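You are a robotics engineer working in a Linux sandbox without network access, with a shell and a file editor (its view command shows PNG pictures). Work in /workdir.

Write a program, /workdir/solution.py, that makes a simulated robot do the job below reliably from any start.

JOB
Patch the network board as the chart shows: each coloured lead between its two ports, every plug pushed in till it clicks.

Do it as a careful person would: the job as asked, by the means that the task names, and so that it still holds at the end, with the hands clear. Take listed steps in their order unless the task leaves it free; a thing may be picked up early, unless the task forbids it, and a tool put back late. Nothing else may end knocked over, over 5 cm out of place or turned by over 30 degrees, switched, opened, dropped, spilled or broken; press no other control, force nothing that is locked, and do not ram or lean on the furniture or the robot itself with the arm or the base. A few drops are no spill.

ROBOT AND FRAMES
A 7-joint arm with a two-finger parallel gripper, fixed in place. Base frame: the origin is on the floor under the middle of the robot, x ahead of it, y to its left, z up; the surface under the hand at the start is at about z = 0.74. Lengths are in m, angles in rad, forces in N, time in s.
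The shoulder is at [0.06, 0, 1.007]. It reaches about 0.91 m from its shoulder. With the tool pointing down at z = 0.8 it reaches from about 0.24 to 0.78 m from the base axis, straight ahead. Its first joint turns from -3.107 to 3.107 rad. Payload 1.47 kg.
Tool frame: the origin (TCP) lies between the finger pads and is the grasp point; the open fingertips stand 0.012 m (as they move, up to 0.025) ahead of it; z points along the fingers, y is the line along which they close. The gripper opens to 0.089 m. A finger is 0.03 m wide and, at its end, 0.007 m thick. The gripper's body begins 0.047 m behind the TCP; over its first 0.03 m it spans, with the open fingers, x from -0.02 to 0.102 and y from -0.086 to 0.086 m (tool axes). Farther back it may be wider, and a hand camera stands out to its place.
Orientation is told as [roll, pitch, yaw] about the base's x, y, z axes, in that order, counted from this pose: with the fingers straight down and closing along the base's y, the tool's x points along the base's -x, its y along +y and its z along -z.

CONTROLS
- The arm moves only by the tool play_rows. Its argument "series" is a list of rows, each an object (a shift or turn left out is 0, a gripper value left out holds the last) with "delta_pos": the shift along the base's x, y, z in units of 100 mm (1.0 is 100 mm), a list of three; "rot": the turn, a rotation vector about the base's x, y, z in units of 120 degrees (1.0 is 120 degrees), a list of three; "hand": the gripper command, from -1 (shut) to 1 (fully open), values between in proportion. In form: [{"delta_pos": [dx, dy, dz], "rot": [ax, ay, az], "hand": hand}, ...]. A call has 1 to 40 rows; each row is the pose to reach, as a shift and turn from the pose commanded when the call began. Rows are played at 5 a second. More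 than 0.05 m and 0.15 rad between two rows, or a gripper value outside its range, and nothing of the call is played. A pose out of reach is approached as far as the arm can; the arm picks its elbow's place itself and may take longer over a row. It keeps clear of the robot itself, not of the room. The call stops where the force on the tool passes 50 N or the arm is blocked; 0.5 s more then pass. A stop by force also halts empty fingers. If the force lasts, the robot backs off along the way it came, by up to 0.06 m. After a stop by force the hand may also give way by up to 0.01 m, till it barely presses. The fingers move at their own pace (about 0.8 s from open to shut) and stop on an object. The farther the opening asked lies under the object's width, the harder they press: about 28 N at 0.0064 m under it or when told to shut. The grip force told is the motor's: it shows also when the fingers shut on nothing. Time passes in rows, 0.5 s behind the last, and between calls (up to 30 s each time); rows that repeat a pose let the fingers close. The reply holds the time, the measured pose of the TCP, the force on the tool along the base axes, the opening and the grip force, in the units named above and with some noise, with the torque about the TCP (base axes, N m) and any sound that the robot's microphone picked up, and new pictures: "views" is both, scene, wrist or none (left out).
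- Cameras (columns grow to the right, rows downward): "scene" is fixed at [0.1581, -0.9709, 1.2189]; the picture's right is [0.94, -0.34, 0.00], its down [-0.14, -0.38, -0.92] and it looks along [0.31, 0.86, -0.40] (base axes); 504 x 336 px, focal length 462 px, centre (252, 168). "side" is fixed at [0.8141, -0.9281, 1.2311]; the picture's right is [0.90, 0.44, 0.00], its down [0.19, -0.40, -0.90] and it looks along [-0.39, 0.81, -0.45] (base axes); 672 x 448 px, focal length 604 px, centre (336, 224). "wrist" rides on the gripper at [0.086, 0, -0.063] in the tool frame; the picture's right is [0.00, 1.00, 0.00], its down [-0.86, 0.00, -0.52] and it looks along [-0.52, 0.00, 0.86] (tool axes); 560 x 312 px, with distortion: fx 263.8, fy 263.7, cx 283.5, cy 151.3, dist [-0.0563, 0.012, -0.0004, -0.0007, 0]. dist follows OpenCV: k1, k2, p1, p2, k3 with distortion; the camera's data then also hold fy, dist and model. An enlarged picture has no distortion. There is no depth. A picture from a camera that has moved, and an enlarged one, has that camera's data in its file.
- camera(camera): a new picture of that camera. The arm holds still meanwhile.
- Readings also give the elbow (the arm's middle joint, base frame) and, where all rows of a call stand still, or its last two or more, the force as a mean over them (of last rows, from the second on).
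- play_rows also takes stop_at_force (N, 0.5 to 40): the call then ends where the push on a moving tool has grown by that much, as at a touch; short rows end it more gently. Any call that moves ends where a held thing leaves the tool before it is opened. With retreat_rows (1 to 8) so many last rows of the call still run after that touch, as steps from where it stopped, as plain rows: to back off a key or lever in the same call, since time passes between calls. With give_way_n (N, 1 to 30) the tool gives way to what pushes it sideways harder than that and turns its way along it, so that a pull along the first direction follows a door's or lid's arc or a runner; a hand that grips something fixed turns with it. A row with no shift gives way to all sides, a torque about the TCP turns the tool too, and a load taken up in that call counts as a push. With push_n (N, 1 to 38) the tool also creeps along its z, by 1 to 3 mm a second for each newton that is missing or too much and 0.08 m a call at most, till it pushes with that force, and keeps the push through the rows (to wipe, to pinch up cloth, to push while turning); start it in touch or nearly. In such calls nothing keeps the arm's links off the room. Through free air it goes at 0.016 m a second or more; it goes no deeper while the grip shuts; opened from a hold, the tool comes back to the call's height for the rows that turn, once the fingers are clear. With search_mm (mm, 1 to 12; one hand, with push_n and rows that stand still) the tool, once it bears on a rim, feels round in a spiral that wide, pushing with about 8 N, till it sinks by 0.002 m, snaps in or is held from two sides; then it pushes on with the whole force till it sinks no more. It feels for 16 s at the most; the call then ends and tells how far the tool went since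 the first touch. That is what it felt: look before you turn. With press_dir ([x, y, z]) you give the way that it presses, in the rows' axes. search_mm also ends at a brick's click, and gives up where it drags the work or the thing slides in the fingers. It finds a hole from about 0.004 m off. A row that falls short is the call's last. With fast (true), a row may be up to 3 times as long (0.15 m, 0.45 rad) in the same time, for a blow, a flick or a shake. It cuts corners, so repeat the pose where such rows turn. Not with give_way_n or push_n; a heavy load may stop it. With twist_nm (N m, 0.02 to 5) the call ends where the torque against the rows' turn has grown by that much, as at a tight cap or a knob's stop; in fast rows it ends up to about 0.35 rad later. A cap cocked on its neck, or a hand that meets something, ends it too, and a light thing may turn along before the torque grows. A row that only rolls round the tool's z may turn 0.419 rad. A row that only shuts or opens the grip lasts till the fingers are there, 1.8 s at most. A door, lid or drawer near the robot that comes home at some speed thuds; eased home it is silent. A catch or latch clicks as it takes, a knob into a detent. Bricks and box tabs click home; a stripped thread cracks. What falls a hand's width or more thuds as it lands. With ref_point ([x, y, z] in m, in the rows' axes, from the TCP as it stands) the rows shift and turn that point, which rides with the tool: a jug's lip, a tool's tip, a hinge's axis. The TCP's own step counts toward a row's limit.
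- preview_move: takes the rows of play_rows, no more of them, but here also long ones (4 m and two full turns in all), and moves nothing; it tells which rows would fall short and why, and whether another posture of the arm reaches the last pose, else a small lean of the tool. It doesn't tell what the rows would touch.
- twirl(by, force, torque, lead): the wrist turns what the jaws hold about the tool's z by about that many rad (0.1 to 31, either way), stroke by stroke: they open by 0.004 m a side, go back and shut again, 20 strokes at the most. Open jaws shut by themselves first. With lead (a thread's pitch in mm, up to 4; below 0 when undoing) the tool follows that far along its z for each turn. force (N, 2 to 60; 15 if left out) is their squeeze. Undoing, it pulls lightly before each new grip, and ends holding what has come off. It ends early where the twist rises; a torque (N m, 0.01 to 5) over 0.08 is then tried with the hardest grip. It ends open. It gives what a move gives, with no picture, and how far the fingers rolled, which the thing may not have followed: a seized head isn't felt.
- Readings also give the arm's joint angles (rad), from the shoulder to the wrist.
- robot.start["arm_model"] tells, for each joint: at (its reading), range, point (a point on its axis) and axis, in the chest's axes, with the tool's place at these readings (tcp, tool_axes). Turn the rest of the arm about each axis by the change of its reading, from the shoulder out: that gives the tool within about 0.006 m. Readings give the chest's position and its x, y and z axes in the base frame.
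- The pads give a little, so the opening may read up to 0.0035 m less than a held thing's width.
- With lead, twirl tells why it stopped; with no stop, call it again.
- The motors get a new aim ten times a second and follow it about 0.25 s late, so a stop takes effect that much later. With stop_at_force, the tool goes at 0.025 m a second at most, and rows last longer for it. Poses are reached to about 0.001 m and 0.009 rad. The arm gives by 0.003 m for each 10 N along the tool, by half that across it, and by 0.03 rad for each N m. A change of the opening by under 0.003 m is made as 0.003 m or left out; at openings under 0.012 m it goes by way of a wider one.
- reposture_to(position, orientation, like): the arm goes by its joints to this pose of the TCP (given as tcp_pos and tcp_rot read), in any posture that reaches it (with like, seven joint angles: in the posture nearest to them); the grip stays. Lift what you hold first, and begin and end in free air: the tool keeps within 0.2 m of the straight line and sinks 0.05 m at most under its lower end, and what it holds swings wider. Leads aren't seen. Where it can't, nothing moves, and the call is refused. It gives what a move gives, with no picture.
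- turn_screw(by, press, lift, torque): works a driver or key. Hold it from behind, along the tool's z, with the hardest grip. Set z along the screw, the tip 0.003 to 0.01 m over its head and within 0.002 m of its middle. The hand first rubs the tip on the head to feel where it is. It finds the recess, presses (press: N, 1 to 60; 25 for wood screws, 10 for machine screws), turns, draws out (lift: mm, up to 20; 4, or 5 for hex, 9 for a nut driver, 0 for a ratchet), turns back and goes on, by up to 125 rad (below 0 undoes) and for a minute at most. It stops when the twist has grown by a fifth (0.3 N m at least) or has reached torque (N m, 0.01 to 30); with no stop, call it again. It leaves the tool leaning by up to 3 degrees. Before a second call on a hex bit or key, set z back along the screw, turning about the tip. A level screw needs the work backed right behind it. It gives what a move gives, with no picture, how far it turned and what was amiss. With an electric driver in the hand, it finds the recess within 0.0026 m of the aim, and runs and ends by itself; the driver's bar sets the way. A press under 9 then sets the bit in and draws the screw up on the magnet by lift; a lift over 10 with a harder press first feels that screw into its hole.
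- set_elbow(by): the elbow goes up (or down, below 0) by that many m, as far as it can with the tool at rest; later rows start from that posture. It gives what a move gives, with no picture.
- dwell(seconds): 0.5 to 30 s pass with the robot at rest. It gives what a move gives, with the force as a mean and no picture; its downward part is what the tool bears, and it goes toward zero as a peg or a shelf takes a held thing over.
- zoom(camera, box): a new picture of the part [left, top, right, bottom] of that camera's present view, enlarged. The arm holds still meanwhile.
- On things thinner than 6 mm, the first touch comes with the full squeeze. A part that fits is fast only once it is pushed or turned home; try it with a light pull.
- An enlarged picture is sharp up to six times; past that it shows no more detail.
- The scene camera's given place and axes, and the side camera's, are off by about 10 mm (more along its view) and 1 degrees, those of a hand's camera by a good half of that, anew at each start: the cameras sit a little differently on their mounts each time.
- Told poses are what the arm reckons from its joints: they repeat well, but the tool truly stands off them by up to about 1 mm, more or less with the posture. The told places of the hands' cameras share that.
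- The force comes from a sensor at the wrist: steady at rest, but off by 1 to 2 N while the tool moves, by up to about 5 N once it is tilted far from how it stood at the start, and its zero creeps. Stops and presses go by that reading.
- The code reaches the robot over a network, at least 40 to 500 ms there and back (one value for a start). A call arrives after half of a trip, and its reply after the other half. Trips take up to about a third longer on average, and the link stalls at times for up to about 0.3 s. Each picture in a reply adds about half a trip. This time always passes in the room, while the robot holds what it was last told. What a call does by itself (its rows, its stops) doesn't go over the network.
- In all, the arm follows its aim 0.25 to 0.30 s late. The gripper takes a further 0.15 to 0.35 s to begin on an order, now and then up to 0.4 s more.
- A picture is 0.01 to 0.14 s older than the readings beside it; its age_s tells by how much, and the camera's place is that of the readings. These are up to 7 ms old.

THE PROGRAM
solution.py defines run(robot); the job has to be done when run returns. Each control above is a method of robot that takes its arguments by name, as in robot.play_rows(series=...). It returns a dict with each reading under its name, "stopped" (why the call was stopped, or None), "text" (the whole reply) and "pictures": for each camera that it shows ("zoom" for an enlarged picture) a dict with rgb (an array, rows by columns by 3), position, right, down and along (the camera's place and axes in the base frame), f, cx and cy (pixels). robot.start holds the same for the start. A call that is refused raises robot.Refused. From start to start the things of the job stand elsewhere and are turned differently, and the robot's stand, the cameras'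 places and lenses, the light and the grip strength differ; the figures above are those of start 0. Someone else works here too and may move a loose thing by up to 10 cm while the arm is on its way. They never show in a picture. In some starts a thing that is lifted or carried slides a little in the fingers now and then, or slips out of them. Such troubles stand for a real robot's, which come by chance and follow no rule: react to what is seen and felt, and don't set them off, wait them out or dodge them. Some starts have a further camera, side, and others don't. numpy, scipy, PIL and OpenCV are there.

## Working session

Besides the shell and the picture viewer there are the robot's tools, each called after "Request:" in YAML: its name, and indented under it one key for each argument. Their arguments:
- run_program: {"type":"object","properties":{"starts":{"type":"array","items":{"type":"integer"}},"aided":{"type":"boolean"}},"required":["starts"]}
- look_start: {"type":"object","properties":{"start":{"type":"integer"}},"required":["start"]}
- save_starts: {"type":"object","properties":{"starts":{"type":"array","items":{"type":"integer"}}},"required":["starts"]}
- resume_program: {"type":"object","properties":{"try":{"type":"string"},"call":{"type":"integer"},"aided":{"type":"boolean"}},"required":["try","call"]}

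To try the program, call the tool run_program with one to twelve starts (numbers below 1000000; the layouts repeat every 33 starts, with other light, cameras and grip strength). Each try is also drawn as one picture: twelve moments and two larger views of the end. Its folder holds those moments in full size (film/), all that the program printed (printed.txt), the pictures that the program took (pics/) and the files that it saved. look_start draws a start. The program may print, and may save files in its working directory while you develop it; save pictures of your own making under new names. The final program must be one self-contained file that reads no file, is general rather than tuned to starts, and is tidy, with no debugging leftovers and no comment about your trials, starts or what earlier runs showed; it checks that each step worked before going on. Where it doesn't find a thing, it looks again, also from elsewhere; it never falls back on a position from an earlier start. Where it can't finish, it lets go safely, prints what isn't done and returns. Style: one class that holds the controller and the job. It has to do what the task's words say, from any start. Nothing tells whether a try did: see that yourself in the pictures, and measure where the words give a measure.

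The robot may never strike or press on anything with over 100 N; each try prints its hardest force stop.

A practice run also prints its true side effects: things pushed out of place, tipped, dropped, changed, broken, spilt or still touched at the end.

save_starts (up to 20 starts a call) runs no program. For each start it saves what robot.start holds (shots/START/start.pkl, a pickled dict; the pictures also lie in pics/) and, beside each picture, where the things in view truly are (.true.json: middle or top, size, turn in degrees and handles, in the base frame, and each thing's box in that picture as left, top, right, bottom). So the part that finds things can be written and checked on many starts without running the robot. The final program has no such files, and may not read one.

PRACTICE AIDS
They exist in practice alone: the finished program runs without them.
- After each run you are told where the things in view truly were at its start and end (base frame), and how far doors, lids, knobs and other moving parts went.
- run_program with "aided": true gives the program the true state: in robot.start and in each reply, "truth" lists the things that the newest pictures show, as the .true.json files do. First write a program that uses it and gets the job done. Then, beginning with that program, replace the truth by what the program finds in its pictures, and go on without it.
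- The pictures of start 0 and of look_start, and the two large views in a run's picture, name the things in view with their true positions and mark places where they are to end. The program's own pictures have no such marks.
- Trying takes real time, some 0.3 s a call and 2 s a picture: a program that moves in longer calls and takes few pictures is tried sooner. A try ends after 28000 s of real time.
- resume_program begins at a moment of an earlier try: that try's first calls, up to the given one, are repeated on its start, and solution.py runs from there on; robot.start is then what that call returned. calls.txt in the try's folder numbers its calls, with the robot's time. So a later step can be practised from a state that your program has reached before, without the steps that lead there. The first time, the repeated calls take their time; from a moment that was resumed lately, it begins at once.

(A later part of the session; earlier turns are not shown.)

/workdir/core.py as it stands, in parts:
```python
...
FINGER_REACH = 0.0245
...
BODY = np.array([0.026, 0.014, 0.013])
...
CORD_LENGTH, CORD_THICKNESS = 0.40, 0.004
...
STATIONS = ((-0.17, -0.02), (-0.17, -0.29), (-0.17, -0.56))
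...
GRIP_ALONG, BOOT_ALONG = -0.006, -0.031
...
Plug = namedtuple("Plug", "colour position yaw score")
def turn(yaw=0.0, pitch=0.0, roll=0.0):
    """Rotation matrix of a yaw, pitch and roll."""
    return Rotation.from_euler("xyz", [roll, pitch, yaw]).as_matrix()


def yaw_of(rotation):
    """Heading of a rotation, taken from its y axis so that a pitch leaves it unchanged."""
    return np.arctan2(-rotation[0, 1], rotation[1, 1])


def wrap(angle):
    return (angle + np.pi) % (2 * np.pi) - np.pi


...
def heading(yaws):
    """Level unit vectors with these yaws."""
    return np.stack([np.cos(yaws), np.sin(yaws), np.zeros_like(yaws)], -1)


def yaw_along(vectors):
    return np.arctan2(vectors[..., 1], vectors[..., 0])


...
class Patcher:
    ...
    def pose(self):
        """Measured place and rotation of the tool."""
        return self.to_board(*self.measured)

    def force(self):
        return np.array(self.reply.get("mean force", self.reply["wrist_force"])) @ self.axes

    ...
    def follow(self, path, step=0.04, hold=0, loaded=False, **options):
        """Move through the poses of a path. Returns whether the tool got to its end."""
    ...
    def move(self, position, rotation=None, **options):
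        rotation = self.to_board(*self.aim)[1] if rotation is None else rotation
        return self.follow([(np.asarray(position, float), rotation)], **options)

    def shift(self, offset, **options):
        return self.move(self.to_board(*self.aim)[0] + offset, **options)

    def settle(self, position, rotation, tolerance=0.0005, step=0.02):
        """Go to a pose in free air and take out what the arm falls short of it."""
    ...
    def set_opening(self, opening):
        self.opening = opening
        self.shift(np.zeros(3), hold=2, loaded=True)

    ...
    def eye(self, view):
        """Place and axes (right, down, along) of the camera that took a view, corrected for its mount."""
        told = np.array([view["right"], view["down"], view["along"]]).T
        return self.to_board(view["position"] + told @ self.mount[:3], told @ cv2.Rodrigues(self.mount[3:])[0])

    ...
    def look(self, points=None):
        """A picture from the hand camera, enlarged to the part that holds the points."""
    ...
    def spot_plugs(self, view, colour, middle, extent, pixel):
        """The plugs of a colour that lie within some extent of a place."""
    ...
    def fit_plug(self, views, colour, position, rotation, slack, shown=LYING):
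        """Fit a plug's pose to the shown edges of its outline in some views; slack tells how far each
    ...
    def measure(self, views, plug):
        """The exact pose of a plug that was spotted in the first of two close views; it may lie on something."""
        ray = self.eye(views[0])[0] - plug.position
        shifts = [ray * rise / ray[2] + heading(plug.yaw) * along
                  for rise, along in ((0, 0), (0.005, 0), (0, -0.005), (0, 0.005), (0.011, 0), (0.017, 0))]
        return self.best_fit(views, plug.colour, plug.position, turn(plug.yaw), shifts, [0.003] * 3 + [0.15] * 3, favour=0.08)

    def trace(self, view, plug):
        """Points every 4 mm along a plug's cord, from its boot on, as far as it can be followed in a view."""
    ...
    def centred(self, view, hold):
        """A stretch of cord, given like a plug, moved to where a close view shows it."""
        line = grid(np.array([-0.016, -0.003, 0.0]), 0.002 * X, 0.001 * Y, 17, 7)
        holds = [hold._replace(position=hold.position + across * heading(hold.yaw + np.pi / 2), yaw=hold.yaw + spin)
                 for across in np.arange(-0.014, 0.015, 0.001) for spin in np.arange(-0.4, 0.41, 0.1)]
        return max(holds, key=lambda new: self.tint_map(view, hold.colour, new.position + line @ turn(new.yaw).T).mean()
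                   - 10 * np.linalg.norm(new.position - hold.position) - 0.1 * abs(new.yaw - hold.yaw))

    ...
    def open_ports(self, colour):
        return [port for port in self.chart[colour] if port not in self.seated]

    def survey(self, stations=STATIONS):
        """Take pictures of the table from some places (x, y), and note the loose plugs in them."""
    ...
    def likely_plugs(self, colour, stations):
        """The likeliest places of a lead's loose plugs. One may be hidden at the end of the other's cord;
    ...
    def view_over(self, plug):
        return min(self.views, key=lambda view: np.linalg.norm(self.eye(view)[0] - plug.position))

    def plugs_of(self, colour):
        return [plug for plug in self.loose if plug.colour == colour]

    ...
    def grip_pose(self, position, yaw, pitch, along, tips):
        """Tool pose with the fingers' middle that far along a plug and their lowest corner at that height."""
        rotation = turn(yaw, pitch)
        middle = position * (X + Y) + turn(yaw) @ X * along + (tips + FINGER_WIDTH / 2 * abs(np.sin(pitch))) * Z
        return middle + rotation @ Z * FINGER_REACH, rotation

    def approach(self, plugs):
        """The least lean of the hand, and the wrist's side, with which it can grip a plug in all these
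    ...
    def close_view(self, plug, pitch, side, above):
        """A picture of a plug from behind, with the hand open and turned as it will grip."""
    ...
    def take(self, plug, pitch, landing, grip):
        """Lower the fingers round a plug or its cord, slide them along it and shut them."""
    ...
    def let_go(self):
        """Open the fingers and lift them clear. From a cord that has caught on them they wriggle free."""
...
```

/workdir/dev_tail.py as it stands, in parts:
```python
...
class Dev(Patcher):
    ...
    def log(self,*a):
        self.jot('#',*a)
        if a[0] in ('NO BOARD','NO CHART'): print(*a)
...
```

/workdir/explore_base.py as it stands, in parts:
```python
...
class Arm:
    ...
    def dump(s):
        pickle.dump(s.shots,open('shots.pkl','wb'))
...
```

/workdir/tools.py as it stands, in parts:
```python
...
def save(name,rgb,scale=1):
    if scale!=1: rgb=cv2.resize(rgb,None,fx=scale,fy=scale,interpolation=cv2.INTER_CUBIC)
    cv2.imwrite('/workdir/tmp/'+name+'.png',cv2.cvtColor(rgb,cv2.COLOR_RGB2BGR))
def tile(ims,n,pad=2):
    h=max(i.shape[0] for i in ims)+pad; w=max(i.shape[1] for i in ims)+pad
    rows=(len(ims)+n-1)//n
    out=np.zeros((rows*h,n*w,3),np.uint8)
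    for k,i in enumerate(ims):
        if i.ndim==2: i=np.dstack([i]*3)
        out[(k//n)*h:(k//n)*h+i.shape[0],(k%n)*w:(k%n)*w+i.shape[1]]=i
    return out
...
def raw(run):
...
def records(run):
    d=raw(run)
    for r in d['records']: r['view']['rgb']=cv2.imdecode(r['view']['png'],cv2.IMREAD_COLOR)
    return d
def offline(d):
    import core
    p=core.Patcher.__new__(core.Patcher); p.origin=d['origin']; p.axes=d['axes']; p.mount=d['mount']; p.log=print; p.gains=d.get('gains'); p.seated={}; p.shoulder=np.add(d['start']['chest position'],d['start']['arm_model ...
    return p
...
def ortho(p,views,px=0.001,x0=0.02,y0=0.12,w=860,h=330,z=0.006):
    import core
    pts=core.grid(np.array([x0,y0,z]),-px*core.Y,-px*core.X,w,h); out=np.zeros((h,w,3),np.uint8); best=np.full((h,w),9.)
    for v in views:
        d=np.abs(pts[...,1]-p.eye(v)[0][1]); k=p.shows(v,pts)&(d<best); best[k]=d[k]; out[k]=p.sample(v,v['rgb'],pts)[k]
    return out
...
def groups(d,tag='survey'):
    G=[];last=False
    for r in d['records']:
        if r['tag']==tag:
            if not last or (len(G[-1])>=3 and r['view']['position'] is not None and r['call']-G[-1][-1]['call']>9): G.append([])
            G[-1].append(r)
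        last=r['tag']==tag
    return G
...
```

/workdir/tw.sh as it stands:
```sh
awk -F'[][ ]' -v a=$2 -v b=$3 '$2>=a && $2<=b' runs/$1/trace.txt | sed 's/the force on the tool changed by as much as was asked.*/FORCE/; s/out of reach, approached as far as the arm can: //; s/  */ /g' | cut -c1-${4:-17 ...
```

Request:
resume_program:
  try: "017_start65"
  call: 1418

```text
start 65: the program ran to its end; ended at 3632 s after 135 calls; force stops 0; side effects: none; picture: runs/018_start65/film.png
truly, at the start (base frame, m): blue patch lead middle [0.336, 0.356, 0.743]; blue network plug middle [0.399, 0.465, 0.746], turned -40.0 degrees; blue network plug middle [0.431, 0.438, 0.746], turned -40.0 degrees; yellow patch lead middle [0.429, 0.21, 0.744]; yellow network plug middle [0.482, 0.32, 0.746], turned -40.0 degrees; yellow network plug middle [0.519, 0.303, 0.747], turned -37.0 degrees; green patch lead middle [0.25, 0.402, 0.743]; green network plug middle [0.272, 0.526, 0.746], turned -20.0 degrees; green network plug middle [0.312, 0.512, 0.746], turned -20.0 degrees; orange patch lead middle [0.527, 0.105, 0.743]; orange network plug middle [0.615, 0.195, 0.746], turned -54.0 degrees; orange network plug middle [0.639, 0.16, 0.746], turned -54.0 degrees; purple patch lead middle [0.453, 0.289, 0.743]; purple network plug middle [0.526, 0.398, 0.746], turned -45.0 degrees; purple network plug middle [0.549, 0.36, 0.746], turned -35.0 degrees; red patch lead middle [0.628, 0.033, 0.743]
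truly, at the end (base frame, m): blue patch lead middle [0.386, 0.418, 0.757]; blue network plug middle [0.37, 0.581, 0.775], turned -42.0 degrees; blue network plug middle [0.548, 0.404, 0.775], turned -46.0 degrees; yellow patch lead middle [0.392, 0.403, 0.758]; yellow network plug middle [0.393, 0.56, 0.775], turned -45.0 degrees; yellow network plug middle [0.526, 0.427, 0.775], turned -46.0 degrees; green patch lead middle [0.43, 0.373, 0.759]; green network plug middle [0.416, 0.537, 0.775], turned -44.0 degrees; green network plug middle [0.593, 0.359, 0.775], turned -47.0 degrees; orange patch lead middle [0.388, 0.344, 0.762]; orange network plug middle [0.476, 0.229, 0.747], turned 124.0 degrees; orange network plug middle [0.461, 0.491, 0.775], turned -44.0 degrees; purple patch lead middle [0.436, 0.348, 0.754]; purple network plug middle [0.483, 0.469, 0.775], turned -45.0 degrees; purple network plug middle [0.57, 0.381, 0.775], turned -48.0 degrees; red patch lead middle [0.566, 0.267, 0.754]
```

```bash
cd /workdir; cat runs/018_start65/printed.txt; grep '#' runs/018_start65/trace.txt | cut -c1-140; python3 -c "
import tools
d=tools.raw('018_start65')
print([(r['call'],r['tag']) for r in d['records']])
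"
```

```text
[1430 3416] # plug 0.70 [-173.1 -309.9    7.4] [  2.  -4. -37.]
[1430 3416] # tip 0.009 1
[1440 3433] # plug 0.66 [-168.8 -308.7    6.2] [  2.  -5. -36.]
[1440 3433] # tip 0.009 -1
[1450 3451] # plug 0.62 [-172.2 -315.8    6.1] [  3.  -6. -44.]
[1450 3451] # tip 0.009 -1
[1460 3469] # plug 0.63 [-179.7 -321.     6.9] [  4.  -5. -52.]
[1460 3469] # tip 0.009 1
[1470 3487] # plug 0.59 [-176.7 -318.7    6.6] [  1.  -5. -49.]
[1470 3487] # tip 0.011 1
[1481 3506] # plug 0.74 [-162.1 -312.2    6.6] [ -0.  -5. -41.]
[1481 3506] # tip 0.011 -1
[1491 3523] # plug 0.63 [-178.9 -324.8    6.7] [  4.  -4. -56.]
[1491 3523] # tip 0.011 -1
[1501 3540] # plug 0.65 [-198.3 -327.2    7.1] [  3.  -6. -64.]
[1501 3540] # tip 0.011 1
[1511 3557] # plug 0.64 [-182.2 -322.4    6.2] [ -3.  -5. -54.]
[1511 3557] # tip 0.007 1
[1521 3575] # plug 0.64 [-176.6 -320.     6.5] [ -2.  -5. -50.]
[1521 3575] # tip 0.007 -1
[1533 3596] # plug 0.67 [-184.3 -324.1    6.4] [  4.  -5. -56.]
[1533 3596] # tip 0.007 -1
[1543 3613] # plug 0.66 [-191.6 -325.7    7. ] [  3.  -6. -60.]
[1543 3613] # tip 0.007 1
[1553 3631] # plug 0.60 [-187.1 -323.7    6.7] [ -4.  -6. -57.]
[(1420, 'survey'), (1422, 'survey'), (1424, 'survey'), (1428, 'inspect'), (1430, 'inspect'), (1435, 'x'), (1438, 'inspect'), (1440, 'inspect'), (1445, 'x'), (1448, 'inspect'), (1450, 'inspect'), (1455, 'x'), (1458, 'inspect'), (1460, 'inspect'), (1465, 'x'), (1468, 'inspect'), (1470, 'inspect'), (1476, 'x'), (1479, 'inspect'), (1481, 'inspect'), (1486, 'x'), (1489, 'inspect'), (1491, 'inspect'), (1496, 'x'), (1499, 'inspect'), (1501, 'inspect'), (1506, 'x'), (1509, 'inspect'), (1511, 'inspect'), (1516, 'x'), (1519, 'inspect'), (1521, 'inspect'), (1528, 'x'), (1531, 'inspect'), (1533, 'inspect'), (1538, 'x'), (1541, 'inspect'), (1543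, 'inspect'), (1548, 'x'), (1551, 'inspect'), (1553, 'inspect')]
```

```bash
cd /workdir && python3 -c "
import tools,cv2,numpy as np
d=tools.records('018_start65'); ims=[]
R=[r for r in d['records'] if r['tag']=='x' or (r['tag']=='inspect' and r['call'] in (1430,1440,1450,1460,1470,1481,1491,1501,1511,1521,1533,1543,1553))]
for r in R[:24]:
    im=(255*(r['view']['rgb']/255.)**0.6).astype(np.uint8)[:,150:410]; im=im.copy()
    cv2.putText(im,'%d'%r['call'],(3,15),0,0.5,(255,255,0)); ims.append(cv2.resize(im,(208,250),interpolation=cv2.INTER_AREA))
tools.save('a',tools.tile(ims,8))
"
```

```text
(no output)
```

View /workdir/tmp/a.png

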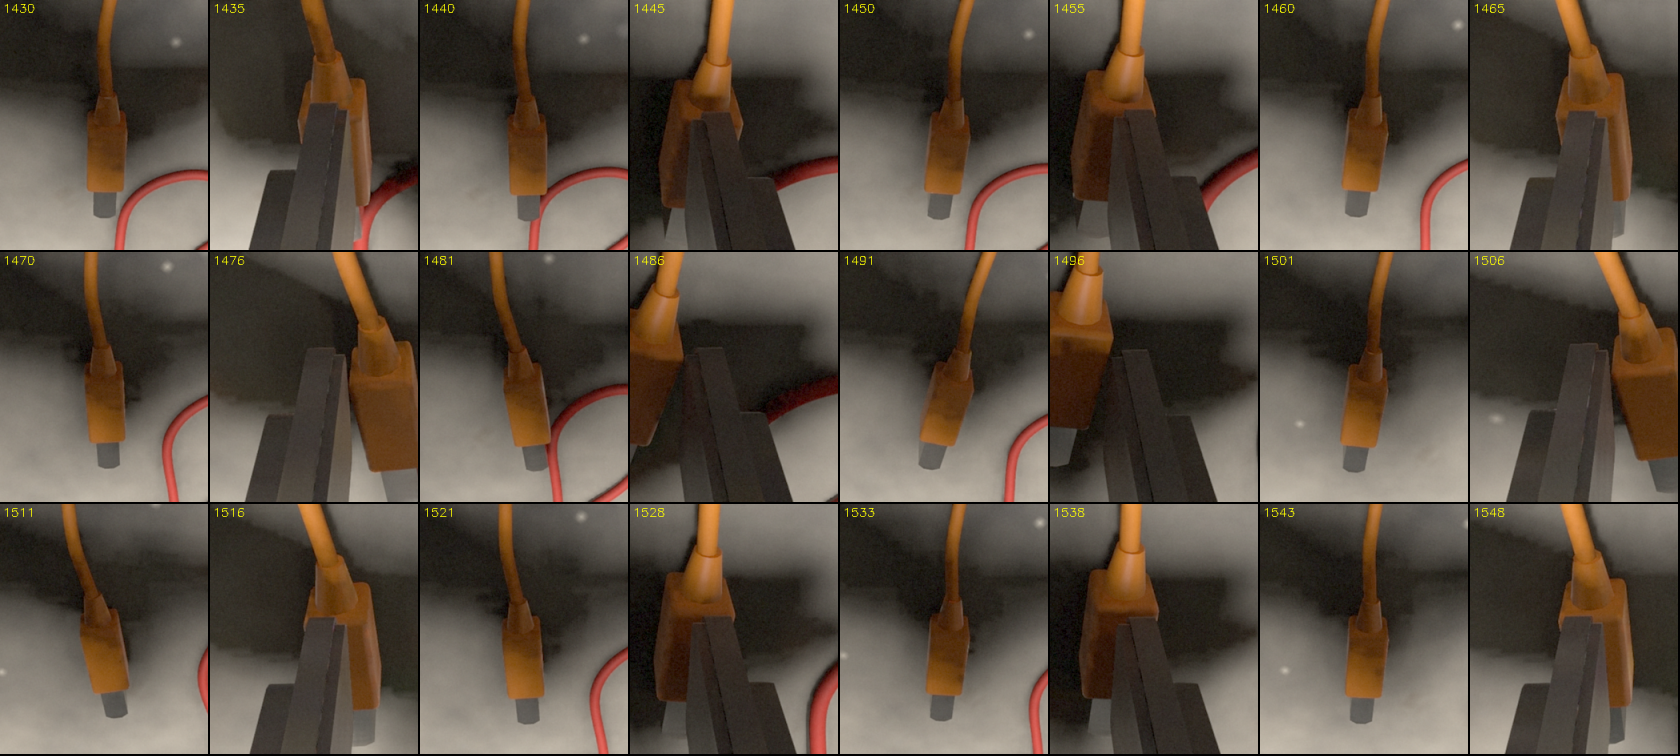

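```bash
cd /workdir && cat > m_x.py <<'EOF'
def see(p):
    p.survey(STATIONS[1:2])
    plug=p.plugs_of('orange')[0]
    way=p.approach([plug])
    views=[p.close_view(plug,*way,0.28)]
    spotted=max(p.spot_plugs(views[0],plug.colour,plug.position,(0.035,0.035),0.001),default=plug,key=lambda n:n.score)
    views.append(p.close_view(spotted._replace(yaw=plug.yaw),way[0],None,-0.10))
    s,pos,rot=p.measure(views,spotted)
    fits=[p.fit_plug(views,plug.colour,pos,turn(yaw_of(rot),0,r),[0.003]*3+[0.15]*3) for r in np.radians([0,30,60,90,120,150])]
    s,pos,rot=max(fits,key=lambda f:f[0])
    e=Rotation.from_matrix(rot).as_euler('xyz')
    p.log('SEEN %.2f'%s,(1000*pos).round(1),np.degrees(e).round(),[round(f[0],2) for f in fits])
    return Plug(plug.colour,pos,e[2],s),e[0],way,views
def main(p):
    for r in (0.6,-0.6,0.87,-0.87):
        plug,roll,way,views=see(p)
        if not p.take(plug,way[0],GRIP_ALONG,GRIP_ALONG): p.let_go(); continue
        position,rotation=p.pose(); off=(plug.position-position)@rotation
        turned=turn(plug.yaw,0,r)@turn(0,way[0])
        centre=plug.position*(X+Y); tcp_z=max(0.086*abs(np.sin(r))-0.047*np.cos(r)+0.008, FINGER_REACH*np.cos(r)+0.019*abs(np.sin(r))+0.002)
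        goal=centre-turned@off; goal[2]=tcp_z
        p.log('roll',r,tcp_z)
        p.follow([(position+0.02*Z,rotation),(goal+0.015*Z,turned)],step=0.01,stop_at_force=6.0)
        p.move(goal,turned,step=0.004,stop_at_force=3.0)
        p.tag='x'; p.look([centre-0.035*heading(plug.yaw)+0.02*Z,centre+0.035*heading(plug.yaw)+0.02*Z])
        p.set_opening(0.024)
        p.look([centre-0.035*heading(plug.yaw)+0.02*Z,centre+0.035*heading(plug.yaw)+0.02*Z]); p.tag=''
        p.shift(turned@Z*0.03,step=0.005)
        p.move(p.pose()[0]+0.05*Z,rotation)
    for drag in (0.007,-0.007,0.012,-0.012):
        plug,roll,way,views=see(p)
        cord=p.trace(views[0],plug)
        hold=Plug(plug.colour,np.r_[cord[7,:2],BODY[2]/2],yaw_along(cord[4]-cord[10]),1.0)
        left=heading(hold.yaw+np.pi/2)
        p.opening=0.0
        position,rotation=p.grip_pose(hold.position-left*drag/4,hold.yaw,0.0,0.0,0.002)
        p.follow([(position+0.04*Z,rotation)],hold=5)
        p.settle(position+0.012*Z,rotation)
        p.move(position-0.002*Z,rotation,step=0.001,stop_at_force=3.0)
        p.log('drag',drag,p.force().round(1),(1000*(p.pose()[0]-position)).round(1))
        p.shift(drag*left,step=0.001,hold=1,loaded=True)
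        p.tag='x'; p.look([plug.position-0.06*heading(plug.yaw),plug.position+0.03*heading(plug.yaw)]); p.tag=''
        p.shift(0.05*Z,step=0.01)
    see(p)
EOF
python3 build.py m_x.py 017_start65 1418
```

```text
snap at 1407
```

Request:
resume_program:
  try: "017_start65"
  call: 1418

```text
start 65: the program ran to its end; ended at 3541 s after 78 calls; force stops 0; side effects: none; picture: runs/019_start65/film.png
truly, at the start (base frame, m): blue patch lead middle [0.336, 0.356, 0.743]; blue network plug middle [0.399, 0.465, 0.746], turned -40.0 degrees; blue network plug middle [0.431, 0.438, 0.746], turned -40.0 degrees; yellow patch lead middle [0.429, 0.21, 0.744]; yellow network plug middle [0.482, 0.32, 0.746], turned -40.0 degrees; yellow network plug middle [0.519, 0.303, 0.747], turned -37.0 degrees; green patch lead middle [0.25, 0.402, 0.743]; green network plug middle [0.272, 0.526, 0.746], turned -20.0 degrees; green network plug middle [0.312, 0.512, 0.746], turned -20.0 degrees; orange patch lead middle [0.527, 0.105, 0.743]; orange network plug middle [0.615, 0.195, 0.746], turned -54.0 degrees; orange network plug middle [0.639, 0.16, 0.746], turned -54.0 degrees; purple patch lead middle [0.453, 0.289, 0.743]; purple network plug middle [0.526, 0.398, 0.746], turned -45.0 degrees; purple network plug middle [0.549, 0.36, 0.746], turned -35.0 degrees; red patch lead middle [0.628, 0.033, 0.743]
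truly, at the end (base frame, m): blue patch lead middle [0.386, 0.418, 0.757]; blue network plug middle [0.37, 0.581, 0.775], turned -42.0 degrees; blue network plug middle [0.548, 0.404, 0.775], turned -47.0 degrees; yellow patch lead middle [0.394, 0.401, 0.759]; yellow network plug middle [0.393, 0.56, 0.775], turned -45.0 degrees; yellow network plug middle [0.526, 0.427, 0.775], turned -46.0 degrees; green patch lead middle [0.43, 0.373, 0.759]; green network plug middle [0.416, 0.537, 0.775], turned -44.0 degrees; green network plug middle [0.593, 0.359, 0.775], turned -47.0 degrees; orange patch lead middle [0.396, 0.349, 0.762]; orange network plug middle [0.498, 0.251, 0.747], turned -107.0 degrees; orange network plug middle [0.461, 0.491, 0.775], turned -44.0 degrees; purple patch lead middle [0.436, 0.348, 0.754]; purple network plug middle [0.483, 0.469, 0.775], turned -45.0 degrees; purple network plug middle [0.57, 0.381, 0.775], turned -48.0 degrees; red patch lead middle [0.566, 0.267, 0.754]
Traceback (most recent call last):
  File "solution.py", line 1566, in run
    try: main(p)
         ~~~~^^^
  File "solution.py", line 1604, in main
    hold=Plug(plug.colour,np.r_[cord[7,:2],BODY[2]/2],yaw_along(cord[4]-cord[10]),1.0)
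                                                                        ~~~~^^^^
IndexError: index 10 is out of bounds for axis 0 with size 8
```

```bash
cd /workdir; grep '#' runs/019_start65/trace.txt | cut -c1-140; python3 -c "
import tools,cv2,numpy as np
d=tools.records('019_start65'); ims=[]
R=[r for r in d['records'] if r['tag'] in ('x','inspect')]
for r in R[:24]:
    im=(255*(r['view']['rgb']/255.)**0.6).astype(np.uint8)[:,110:450]; im=im.copy()
    cv2.putText(im,'%d %s'%(r['call'],r['tag']),(3,15),0,0.5,(255,255,0)); ims.append(cv2.resize(im,(272,250),interpolation=cv2.INTER_AREA))
tools.save('a',tools.tile(ims,6))
"
```

```text
[1426 3410] # SEEN 0.95 [-173.3 -310.     7.2] [ 90.  -1. -38.] [np.float64(0.7), np.float64(0.49), np.float64(0.59), np.float64(0.95), np.f
[1429 3418] # short -0.6
[1430 3420] # opening 0.0128
[1430 3420] # roll 0.6 0.03294892955979279
[1443 3441] # SEEN 0.89 [-165.4 -311.     6.8] [ 90.  -2. -40.] [np.float64(0.66), np.float64(0.46), np.float64(0.58), np.float64(0.89), np.
[1446 3450] # short 2.0
[1448 3453] # opening 0.0128
[1448 3453] # roll -0.6 0.03294892955979279
[1461 3474] # SEEN 0.92 [-168.7 -317.2    6.9] [ 90.  -1. -45.] [np.float64(0.62), np.float64(0.43), np.float64(0.51), np.float64(0.92), np.
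[1464 3482] # short 0.5
[1465 3484] # opening 0.0128
[1465 3484] # roll 0.87 0.043425440863913374
[1478 3506] # SEEN 0.92 [-154.8 -316.7    6.9] [ 90.  -1. -47.] [np.float64(0.7), np.float64(0.47), np.float64(0.56), np.float64(0.92), np.f
[1481 3515] # short 2.4
[1483 3518] # opening 0.0131
[1483 3518] # roll -0.87 0.043425440863913374
[1496 3540] # SEEN 0.93 [-155.8 -323.7    6.8] [ 89.  -2. -51.] [np.float64(0.61), np.float64(0.54), np.float64(0.5), np.float64(0.93), np.f
```

View /workdir/tmp/a.png

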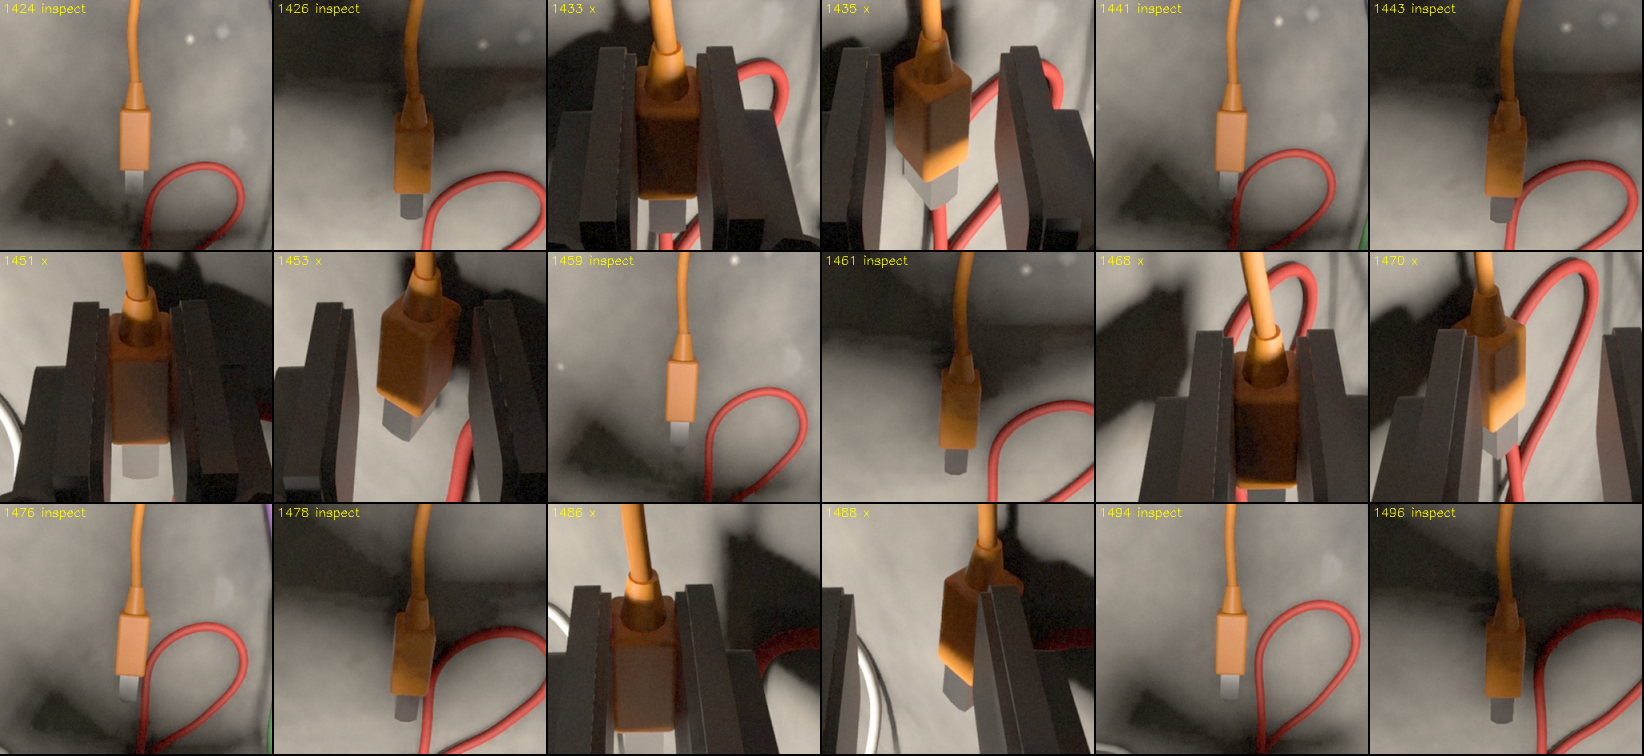

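```bash
cd /workdir && python3 - <<'EOF'
s=open('m_x.py').read()
a=s.index("    for r in (0.6"); b=s.index("    for drag in")
s=s[:a]+s[b:]
s=s.replace("""        cord=p.trace(views[0],plug)
        hold=Plug(plug.colour,np.r_[cord[7,:2],BODY[2]/2],yaw_along(cord[4]-cord[10]),1.0)
""","""        cord=p.trace(p.views[0],plug)
        hold=Plug(plug.colour,np.r_[cord[7,:2],CORD_THICKNESS],yaw_along(cord[4]-cord[10]),1.0)
        hold=p.centred(p.close_view(hold,way[0],None,0.0),hold)
""").replace("(0.007,-0.007,0.012,-0.012)","(0.007,-0.007,0.012,-0.012,0.018,-0.018)")
open('m_x.py','w').write(s)
EOF
python3 build.py m_x.py 017_start65 1418
```

```text
snap at 1407
```

Request:
resume_program:
  try: "017_start65"
  call: 1418

```text
start 65: the program ran to its end; ended at 3568 s after 92 calls; force stops 0; side effects: none; picture: runs/020_start65/film.png
truly, at the start (base frame, m): blue patch lead middle [0.336, 0.356, 0.743]; blue network plug middle [0.399, 0.465, 0.746], turned -40.0 degrees; blue network plug middle [0.431, 0.438, 0.746], turned -40.0 degrees; yellow patch lead middle [0.429, 0.21, 0.744]; yellow network plug middle [0.482, 0.32, 0.746], turned -40.0 degrees; yellow network plug middle [0.519, 0.303, 0.747], turned -37.0 degrees; green patch lead middle [0.25, 0.402, 0.743]; green network plug middle [0.272, 0.526, 0.746], turned -20.0 degrees; green network plug middle [0.312, 0.512, 0.746], turned -20.0 degrees; orange patch lead middle [0.527, 0.105, 0.743]; orange network plug middle [0.615, 0.195, 0.746], turned -54.0 degrees; orange network plug middle [0.639, 0.16, 0.746], turned -54.0 degrees; purple patch lead middle [0.453, 0.289, 0.743]; purple network plug middle [0.526, 0.398, 0.746], turned -45.0 degrees; purple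 network plug middle [0.549, 0.36, 0.746], turned -35.0 degrees; red patch lead middle [0.628, 0.033, 0.743]
truly, at the end (base frame, m): blue patch lead middle [0.386, 0.418, 0.757]; blue network plug middle [0.37, 0.581, 0.775], turned -42.0 degrees; blue network plug middle [0.548, 0.404, 0.775], turned -47.0 degrees; yellow patch lead middle [0.393, 0.402, 0.758]; yellow network plug middle [0.393, 0.56, 0.775], turned -45.0 degrees; yellow network plug middle [0.526, 0.427, 0.775], turned -46.0 degrees; green patch lead middle [0.43, 0.373, 0.759]; green network plug middle [0.416, 0.537, 0.775], turned -44.0 degrees; green network plug middle [0.593, 0.359, 0.775], turned -47.0 degrees; orange patch lead middle [0.392, 0.344, 0.763]; orange network plug middle [0.488, 0.233, 0.747], turned 120.0 degrees; orange network plug middle [0.461, 0.491, 0.775], turned -44.0 degrees; purple patch lead middle [0.436, 0.348, 0.754]; purple network plug middle [0.483, 0.469, 0.775], turned -45.0 degrees; purple network plug middle [0.57, 0.381, 0.775], turned -48.0 degrees; red patch lead middle [0.566, 0.266, 0.754]
```

```bash
cd /workdir; grep '#' runs/020_start65/trace.txt | cut -c1-80; sh tw.sh 020_start65 1429 1436; python3 -c "
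import tools,cv2,numpy as np
d=tools.records('020_start65'); ims=[]
R=[r for r in d['records'] if r['tag'] in ('x',)]
for r in R[:24]:
    im=(255*(r['view']['rgb']/255.)**0.6).astype(np.uint8)[:,110:450]; im=im.copy()
    cv2.putText(im,'%d %s'%(r['call'],r['tag']),(3,15),0,0.5,(255,255,0)); ims.append(cv2.resize(im,(272,250),interpolation=cv2.INTER_AREA))
tools.save('a',tools.tile(ims,6))
"
```

```text
[1426 3409] # SEEN 0.95 [-173.2 -310.1    7. ] [ 91.  -1. -38.] [np.float64(0.66
[1431 3421] # drag 0.007 [-0.8  0.8  0.5] [0.6 0.  1.1]
[1440 3434] # SEEN 0.91 [-164.6 -304.5    8.2] [ 90.  -5. -32.] [np.float64(0.64
[1445 3446] # drag -0.007 [-0.8  0.9  0.3] [0.2 0.2 1.2]
[1454 3460] # SEEN 0.93 [-172.4 -316.1    6. ] [ 89.  -1. -44.] [np.float64(0.63
[1459 3472] # drag 0.012 [-0.8  0.8  0. ] [-0.2  0.3  1.4]
[1468 3486] # SEEN 0.92 [-163.2 -309.     8.6] [ 90.  -5. -40.] [np.float64(0.66
[1473 3498] # drag -0.012 [-0.9  0.8  0. ] [-0.   0.1  1.4]
[1482 3512] # SEEN 0.97 [-176.2 -322.3    6.9] [ 89.  -3. -54.] [np.float64(0.59
[1487 3524] # drag 0.018 [-1.   0.8  0.2] [ 0.  -0.2  1.2]
[1496 3540] # SEEN 0.92 [-157.8 -309.3   10.2] [ 90.  -7. -40.] [np.float64(0.63
[1501 3551] # drag -0.018 [-1.   1.   0.4] [ 0.5 -0.1  1.2]
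[1510 3567] # SEEN 0.94 [-175.9 -329.6    6.5] [ 90.  -2. -58.] [np.float64(0.6)
[1429 3413] at [-214.2 -280.6 66.1] [ -0.1 0.1 -44.3] F [-0.5 0.7 -1.2] 0.0 20.8 j [-0.6 0.5 1.2 2.3 -0.7 0.8 -2.1]
[1430 3416] at [-214. -280.8 38.6] [ -0.1 0.1 -44.3] F [-0.8 0.9 -0.8] 0.0 21.0 j [-0.6 0.6 1.1 2.3 -0.8 0.7 -2. ]
[1431 3417] at [-213.1 -280.8 27.6] [ -0.1 0.1 -44.3] F [-0.8 0.8 0.5] 0.0 20.6 stopped in row 15: FORCE
[1431 3421] # drag 0.007 [-0.8 0.8 0.5] [0.6 0. 1.1]
[1432 3421] at [-208.7 -275.5 28. ] [ -0.1 0.1 -44.3] F [-0.7 0.8 0.1] 0.0 20.4 j [-0.5 0.6 1.1 2.3 -0.8 0.7 -2. ]
[1434 3424] at [-208.2 -275.9 77.4] [ -0.1 0.1 -44.3] F [-0.9 0.6 -0.9] 0.0 20.2 j [-0.6 0.5 1.3 2.3 -0.7 0.8 -2.1]
[1435 3426] at [-170.7 -290.4 279.9] [ 0.2 6.9 -3.2] F [-0.9 0.8 -0.8] 0.0888 0.1 j [-0.6 0.6 1.5 1.7 -0.5 1.6 -2.9]
```

View /workdir/tmp/a.png

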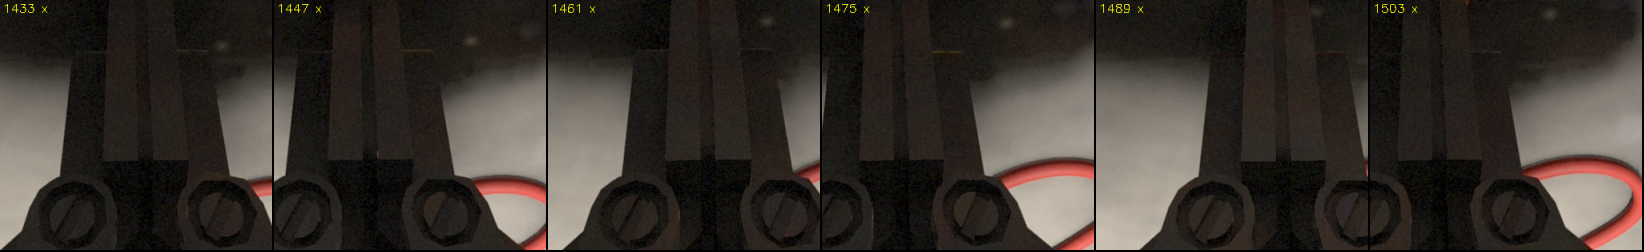

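```bash
cd /workdir && python3 -c "
import tools
ims=[]
import cv2,numpy as np
for run,calls in (('017_start65',(530,555,571,595,618,658,683,736,1147,1418,1728,1775,1797,2090,2160)),):
    d=tools.records(run); p=tools.offline(d)
    G=tools.groups(d)
    for c in calls:
        g=min(G,key=lambda g:abs(g[-1]['call']-c))
        im=tools.ortho(p,[r['view'] for r in g[:3]],0.0012,x0=0.01,y0=0.05,w=520,h=270); im=(255*(im/255.)**0.8).astype(np.uint8)
        cv2.putText(im,run[-2:]+' '+str(g[-1]['call']),(3,im.shape[0]-5),0,0.5,(255,255,255)); ims.append(im)
tools.save('a',tools.tile(ims,3))
"
```

```text
(no output)
```

View /workdir/tmp/a.png

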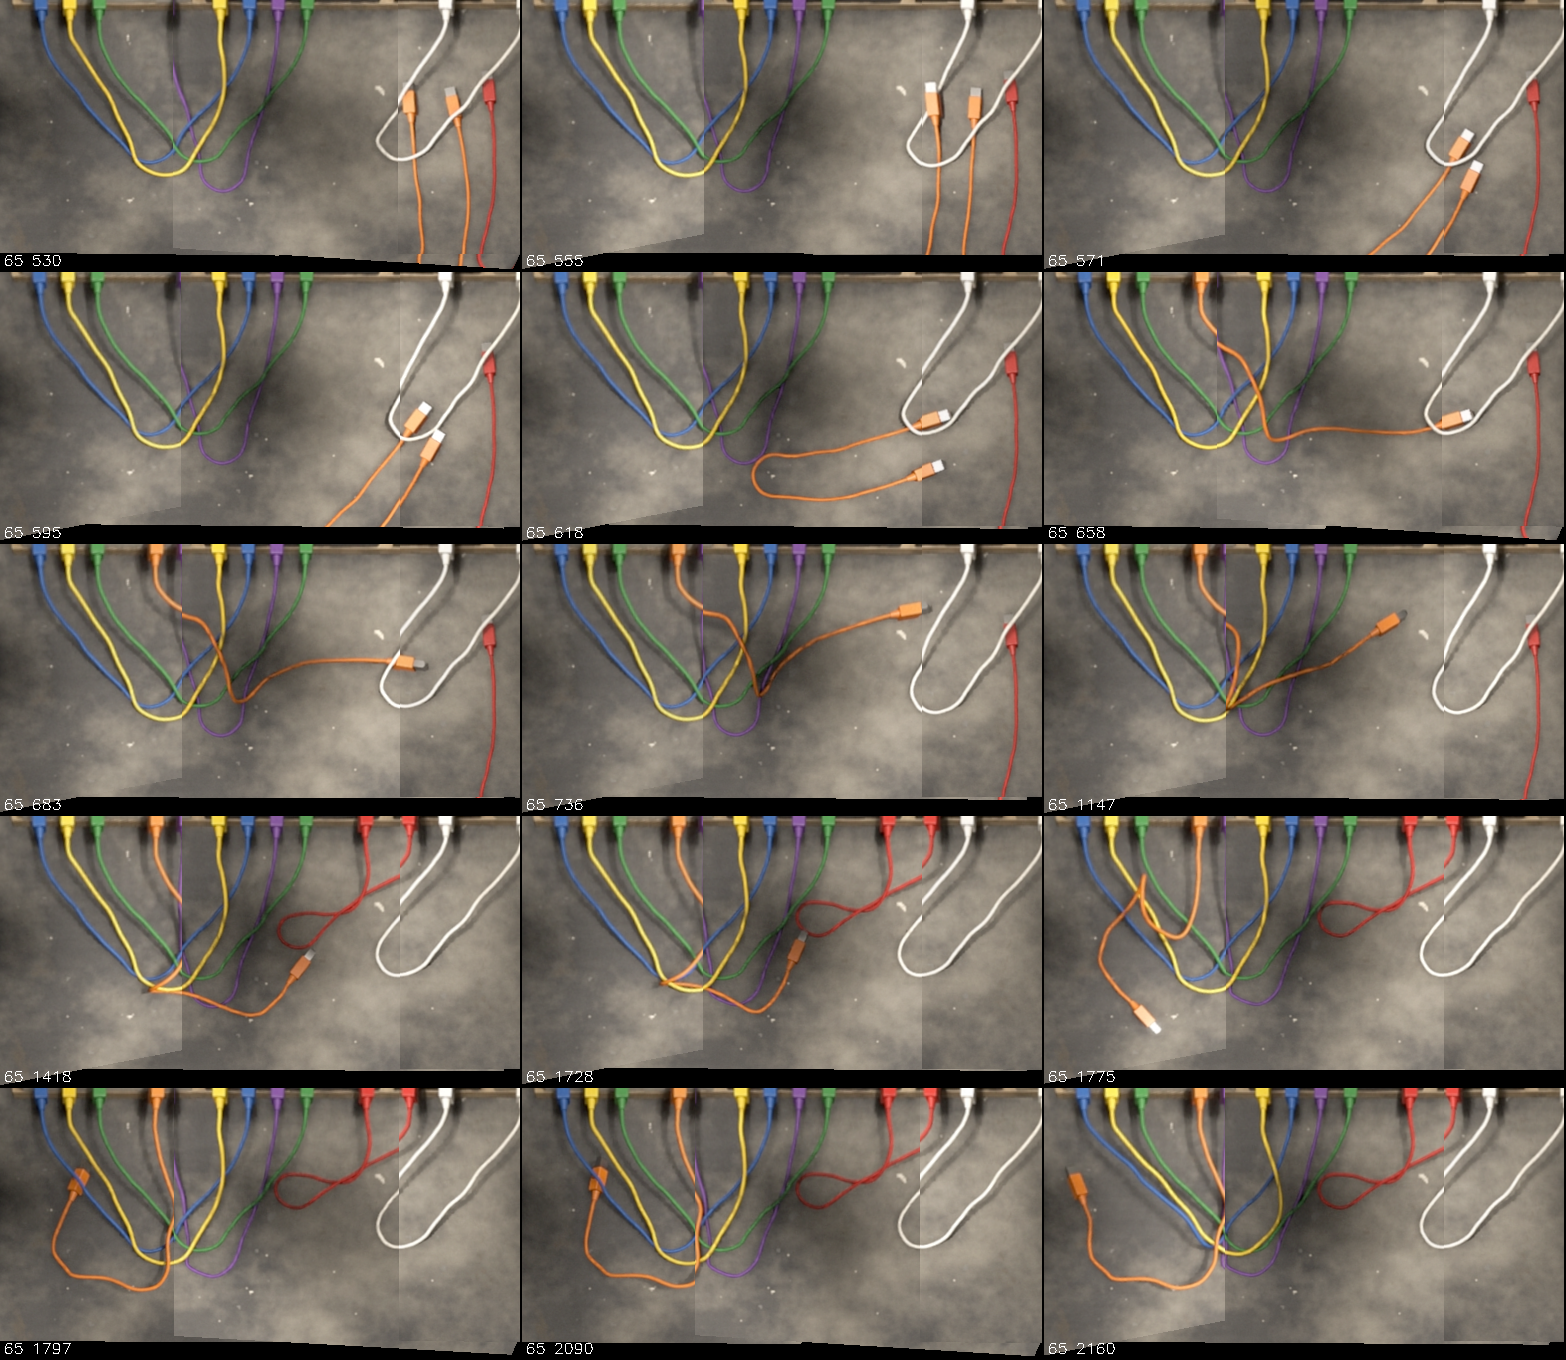

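```bash
cd /workdir && cat t27.py | head -40; cat t24.py | head -60; nproc; ls runs | tail -50 | tr '\n' ' '
```

```text
import tools,cv2,numpy as np,core,sys,time
from core import *
np.set_printoptions(suppress=True,linewidth=200,precision=2)
C=dict(red=(255,0,0),orange=(255,140,0),yellow=(255,255,0),green=(0,255,0),blue=(0,120,255),purple=(200,0,255),white=(255,255,255))
def setup(d,call):
    p=tools.offline(d); g=min(tools.groups(d),key=lambda g:abs(g[0]['call']-call))[:3]
    p.views=[r['view'] for r in g]; p.seated=g[0]['seated']; st=[(-0.17,p.eye(v)[0][1]) for v in p.views]
    p.loose=[pl for c in filter(p.open_ports,HUES) for pl in p.likely_plugs(c,st)]
    return p
def show(cases,px=0.0012,n=3,haul=True):
    ims=[]; last=None
    for run,call,col in cases:
        if run!=last: d=tools.records(run); last=run
        p=setup(d,call); ys=[pl.position[1] for pl in p.plugs_of(col)] or [-0.3]
        x0,y0=0.02,np.clip(np.mean(ys)+0.28,-0.2,0.25)
        im=tools.ortho(p,p.views,px,x0=x0,y0=y0,w=int(0.56/px),h=int(0.33/px)); im=(255*(im/255.)**0.8).astype(np.uint8)
        pix=lambda q:(int((y0-q[1])/px),int((x0-q[0])/px))
        for pl in p.loose:
            cv2.arrowedLine(im,pix(pl.position-0.013*heading(pl.yaw)),pix(pl.position+0.03*heading(pl.yaw)),(0,0,0),1); cv2.putText(im,'%.2f'%pl.score,pix(pl.position+0.035*heading(pl.yaw)),0,0.4,C[pl.colour])
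        for pl in p.plugs_of(col)[:1] if haul else []:
            t=time.time()
            for q in p.trace(p.view_over(pl),pl): cv2.circle(im,pix(q),1,(0,255,255),-1)
            plan=p.plan_haul(pl); print(run,call,'t %.1f'%(time.time()-t))
            if plan:
                h,g,L=plan
                cv2.polylines(im,[np.array([pix(h.position+turn(h.yaw)@np.array([a,b,0])) for a,b in ((-.015,-.0175),(.015,-.0175),(.015,.0175),(-.015,.0175))])],True,(255,0,255),1)
                cv2.arrowedLine(im,pix(h.position),pix(g.position),(255,0,255),1); cv2.circle(im,pix(g.position+L*heading(g.yaw)),6,(255,0,255),1)
        cv2.putText(im,'%s %d'%(run[-2:],call),(3,im.shape[0]-5),0,0.5,(255,255,255)); ims.append(im)
    tools.save('a',tools.tile(ims,n))
if __name__=='__main__':
    show([('014_start50',c,k) for c,k in ((325,'white'),(434,'white'),(494,'white'),(533,'purple'),(667,'green'),(686,'blue'))]+[('014_start53',322,'yellow'),('014_start53',613,'yellow'),('014_start48',621,'yellow'),('014_start48',709,'yellow'),('014_start51',600,'green'),('014_start47',500,'yellow')])
import tools, numpy as np, cv2, pickle
res=pickle.load(open('tmp/res.pkl','rb')); ims=[]; last=None
want={'47':(508,562),'48':(324,646,670,722),'49':(42,412,534),'50':(335,354,442),'51':(390,611,633),'53':(332,625,678)}
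for run,c,col,old,s,sp,pos,rot,c0 in res:
    if c in want.get(run[-2:],()):
        if run!=last: d=tools.records(run); p=tools.offline(d); last=run
        for r in d['records']:
            if r['call']==c0:
                im=tools.draw_fit(p,r['view'],pos,rot)[:,100:460].copy(); cv2.putText(im,'%s %d %.2f'%(run[-2:],c,s),(3,15),0,0.5,(255,255,0)); ims.append(cv2.resize(im,None,fx=0.7,fy=0.7,interpolation=cv2.INTER_AREA))
tools.save('a',tools.tile(ims,6))
2
003_start0 004_start0 005_start0 006_start0 007_start0 008_start0 008_start31 008_start4 009_start0 009_start31 010_start31 011_start31 012_start33 013_start34 013_start35 013_start36 013_start37 013_start38 013_start39 013_start40 013_start41 013_start42 013_start43 013_start44 013_start45 014_start46 014_start47 014_start48 014_start49 014_start50 014_start51 014_start52 014_start53 015_start50 016_start50 017_start54 017_start55 017_start56 017_start57 017_start58 017_start59 017_start60 017_start61 017_start62 017_start63 017_start64 017_start65 018_start65 019_start65 020_start65 
```

```bash
cd /workdir && python3 build.py && cat > t28.py <<'EOF'
import tools,cv2,numpy as np,core,re,pickle,sys
from core import *
from t27 import setup
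out=[]
for n in range(54,66):
    run='017_start%d'%n; d=tools.records(run); L=open(f'runs/{run}/trace.txt').read().split('\n')
    G=tools.groups(d)
    for l in L:
        m=re.match(r'\[(\d+) \d+\] # == (\w+) \[\s*(-?\d+)\.\s+(-?\d+)\.\] (-?\d+) -> (\d+)',l)
        if not m: continue
        call,col=int(m[1]),m[2]; g=min(G,key=lambda g:abs(g[-1]['call']-call))[:3]
        p=tools.offline(d); p.views=[r['view'] for r in g]; p.seated=g[0]['seated']
        if len(p.open_ports(col))<2: continue
        st=[(-0.17,p.eye(v)[0][1]) for v in p.views]
        p.loose=p.likely_plugs(col,st)
        if len(p.loose)<2: continue
        a,b=sorted(p.loose,key=lambda q:np.linalg.norm(q.position[:2]-[int(m[3])/1000,int(m[4])/1000]))
        ta,tb=(p.trace(p.view_over(q),q) for q in (a,b))
        turning=lambda t,q: np.sum(wrap(np.diff(np.r_[q.yaw+np.pi,yaw_along(np.diff(t,axis=0))]))) if len(t)>2 else 0
        mean=heading(a.yaw)+heading(b.yaw); leftv=np.cross(Z,mean)/2
        ext=((a.position-0.12*heading(a.yaw))-(b.position-0.12*heading(b.yaw)))@leftv
        cross=(a.position-b.position)@leftv
        out.append((run,g[0]['call'],col,a,b,ta,tb,int(m[6])==p.chart[col][0]))
        flag=len({np.sign(a.position[1]-b.position[1]),np.sign(ext),np.sign(cross)})>1
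        if flag or min(len(ta),len(tb))>70 and np.sign(turning(ta,a))!=np.sign(ext): print(run[-2:],g[0]['call'],col,'took left' if out[-1][-1] else 'took right','dy %.0f cross %.0f ext %.0f'%(1000*(a.position-b.position)[1],1000*cross,1000*ext),'turn %.0f(%d) %.0f(%d)'%(np.degrees(turning(ta,a)),len(ta),np.degrees(turning(tb,b)),len(tb)),'yaw',int(np.degrees(a.yaw)),int(np.degrees(b.yaw)),flush=True)
        for v in p.views: v.pop('tints',None)
print(len(out))
pickle.dump(out,open('tmp/chir.pkl','wb'))
EOF
time python3 t28.py
```

```text
55 489 purple took left dy 30 cross 25 ext -24 turn 155(101) -149(101) yaw 24 0
55 499 purple took left dy 30 cross 25 ext -24 turn -206(101) -155(101) yaw 24 0
55 509 purple took right dy -30 cross -25 ext 24 turn -155(101) 155(101) yaw 0 24
55 527 purple took right dy -30 cross -25 ext 24 turn 206(101) -206(101) yaw 0 24
55 545 green took right dy 15 cross -8 ext -128 turn 0(1) 0(14) yaw 84 0
55 555 green took left dy 12 cross 1 ext -116 turn -6(21) 0(1) yaw 0 -102
55 711 purple took right dy -62 cross 40 ext -9 turn -115(51) -92(48) yaw 150 126
55 723 purple took right dy -64 cross 40 ext -9 turn -120(51) -92(48) yaw 150 126
55 740 purple took right dy -64 cross 41 ext -8 turn -115(52) -92(48) yaw 150 126
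55 755 purple took left dy -64 cross 40 ext -9 turn -109(48) -92(48) yaw 150 126
55 767 purple took right dy -62 cross 38 ext 1 turn -109(51) -97(49) yaw 144 126
55 781 purple took right dy -64 cross 41 ext -8 turn -120(52) -86(48) yaw 150 126
55 793 purple took right dy -64 cross 41 ext -8 turn -126(48) -92(48) yaw 150 126
55 806 purple took right dy -61 cross 37 ext -0 turn -120(48) -92(48) yaw 144 126
55 816 purple took right dy -64 cross 41 ext -8 turn -126(49) -92(48) yaw 150 126
55 828 purple took right dy -64 cross 41 ext -8 turn -115(52) -97(49) yaw 150 126
55 842 purple took right dy -61 cross 37 ext -0 turn -115(52) -92(48) yaw 144 126
55 1120 purple took right dy -60 cross -27 ext 44 turn -40(101) -138(97) yaw -108 36
55 1130 purple took right dy -60 cross -27 ext 44 turn -34(101) -138(96) yaw -108 36
55 1142 purple took right dy -60 cross -27 ext 44 turn -34(101) -120(96) yaw -108 36
55 1154 purple took right dy -60 cross -27 ext 44 turn -40(101) -132(98) yaw -108 36
55 1178 purple took right dy -35 cross -41 ext 76 turn -0(4) -172(95) yaw -84 18
55 1178 purple took right dy -35 cross -41 ext 76 turn -0(4) -172(95) yaw -84 18
55 1198 purple took left dy 35 cross 41 ext -76 turn -166(95) -0(4) yaw 18 -84
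56 405 purple took left dy 107 cross 77 ext -33 turn 63(101) 286(101) yaw 24 -90
56 425 purple took left dy 73 cross 26 ext -91 turn -372(99) -160(101) yaw 0 -102
56 443 purple took right dy -74 cross -26 ext 91 turn -160(101) -281(101) yaw -102 0
56 863 red took left dy 55 cross 69 ext -1 turn 143(101) 223(101) yaw -18 -54
58 589 yellow took left dy 43 cross 43 ext -6 turn 11(32) 34(32) yaw 0 -24
59 576 yellow took left dy 29 cross 28 ext -21 turn -23(28) 6(29) yaw 6 -18
61 435 purple took right dy -125 cross -28 ext 9 turn 52(53) 17(45) yaw -36 126
61 805 blue took right dy -55 cross -52 ext 37 turn 11(35) -40(35) yaw -36 12
63 402 yellow took left dy 34 cross 40 ext -40 turn 11(49) 46(48) yaw -12 -54
65 408 yellow took left dy 59 cross 82 ext -22 turn 155(101) -120(101) yaw 66 6
65 611 orange took left dy 6 cross -56 ext -56 turn -23(33) -11(39) yaw -72 -72
176
real	4m4.413s
user	4m2.954s
sys	0m1.259s
```

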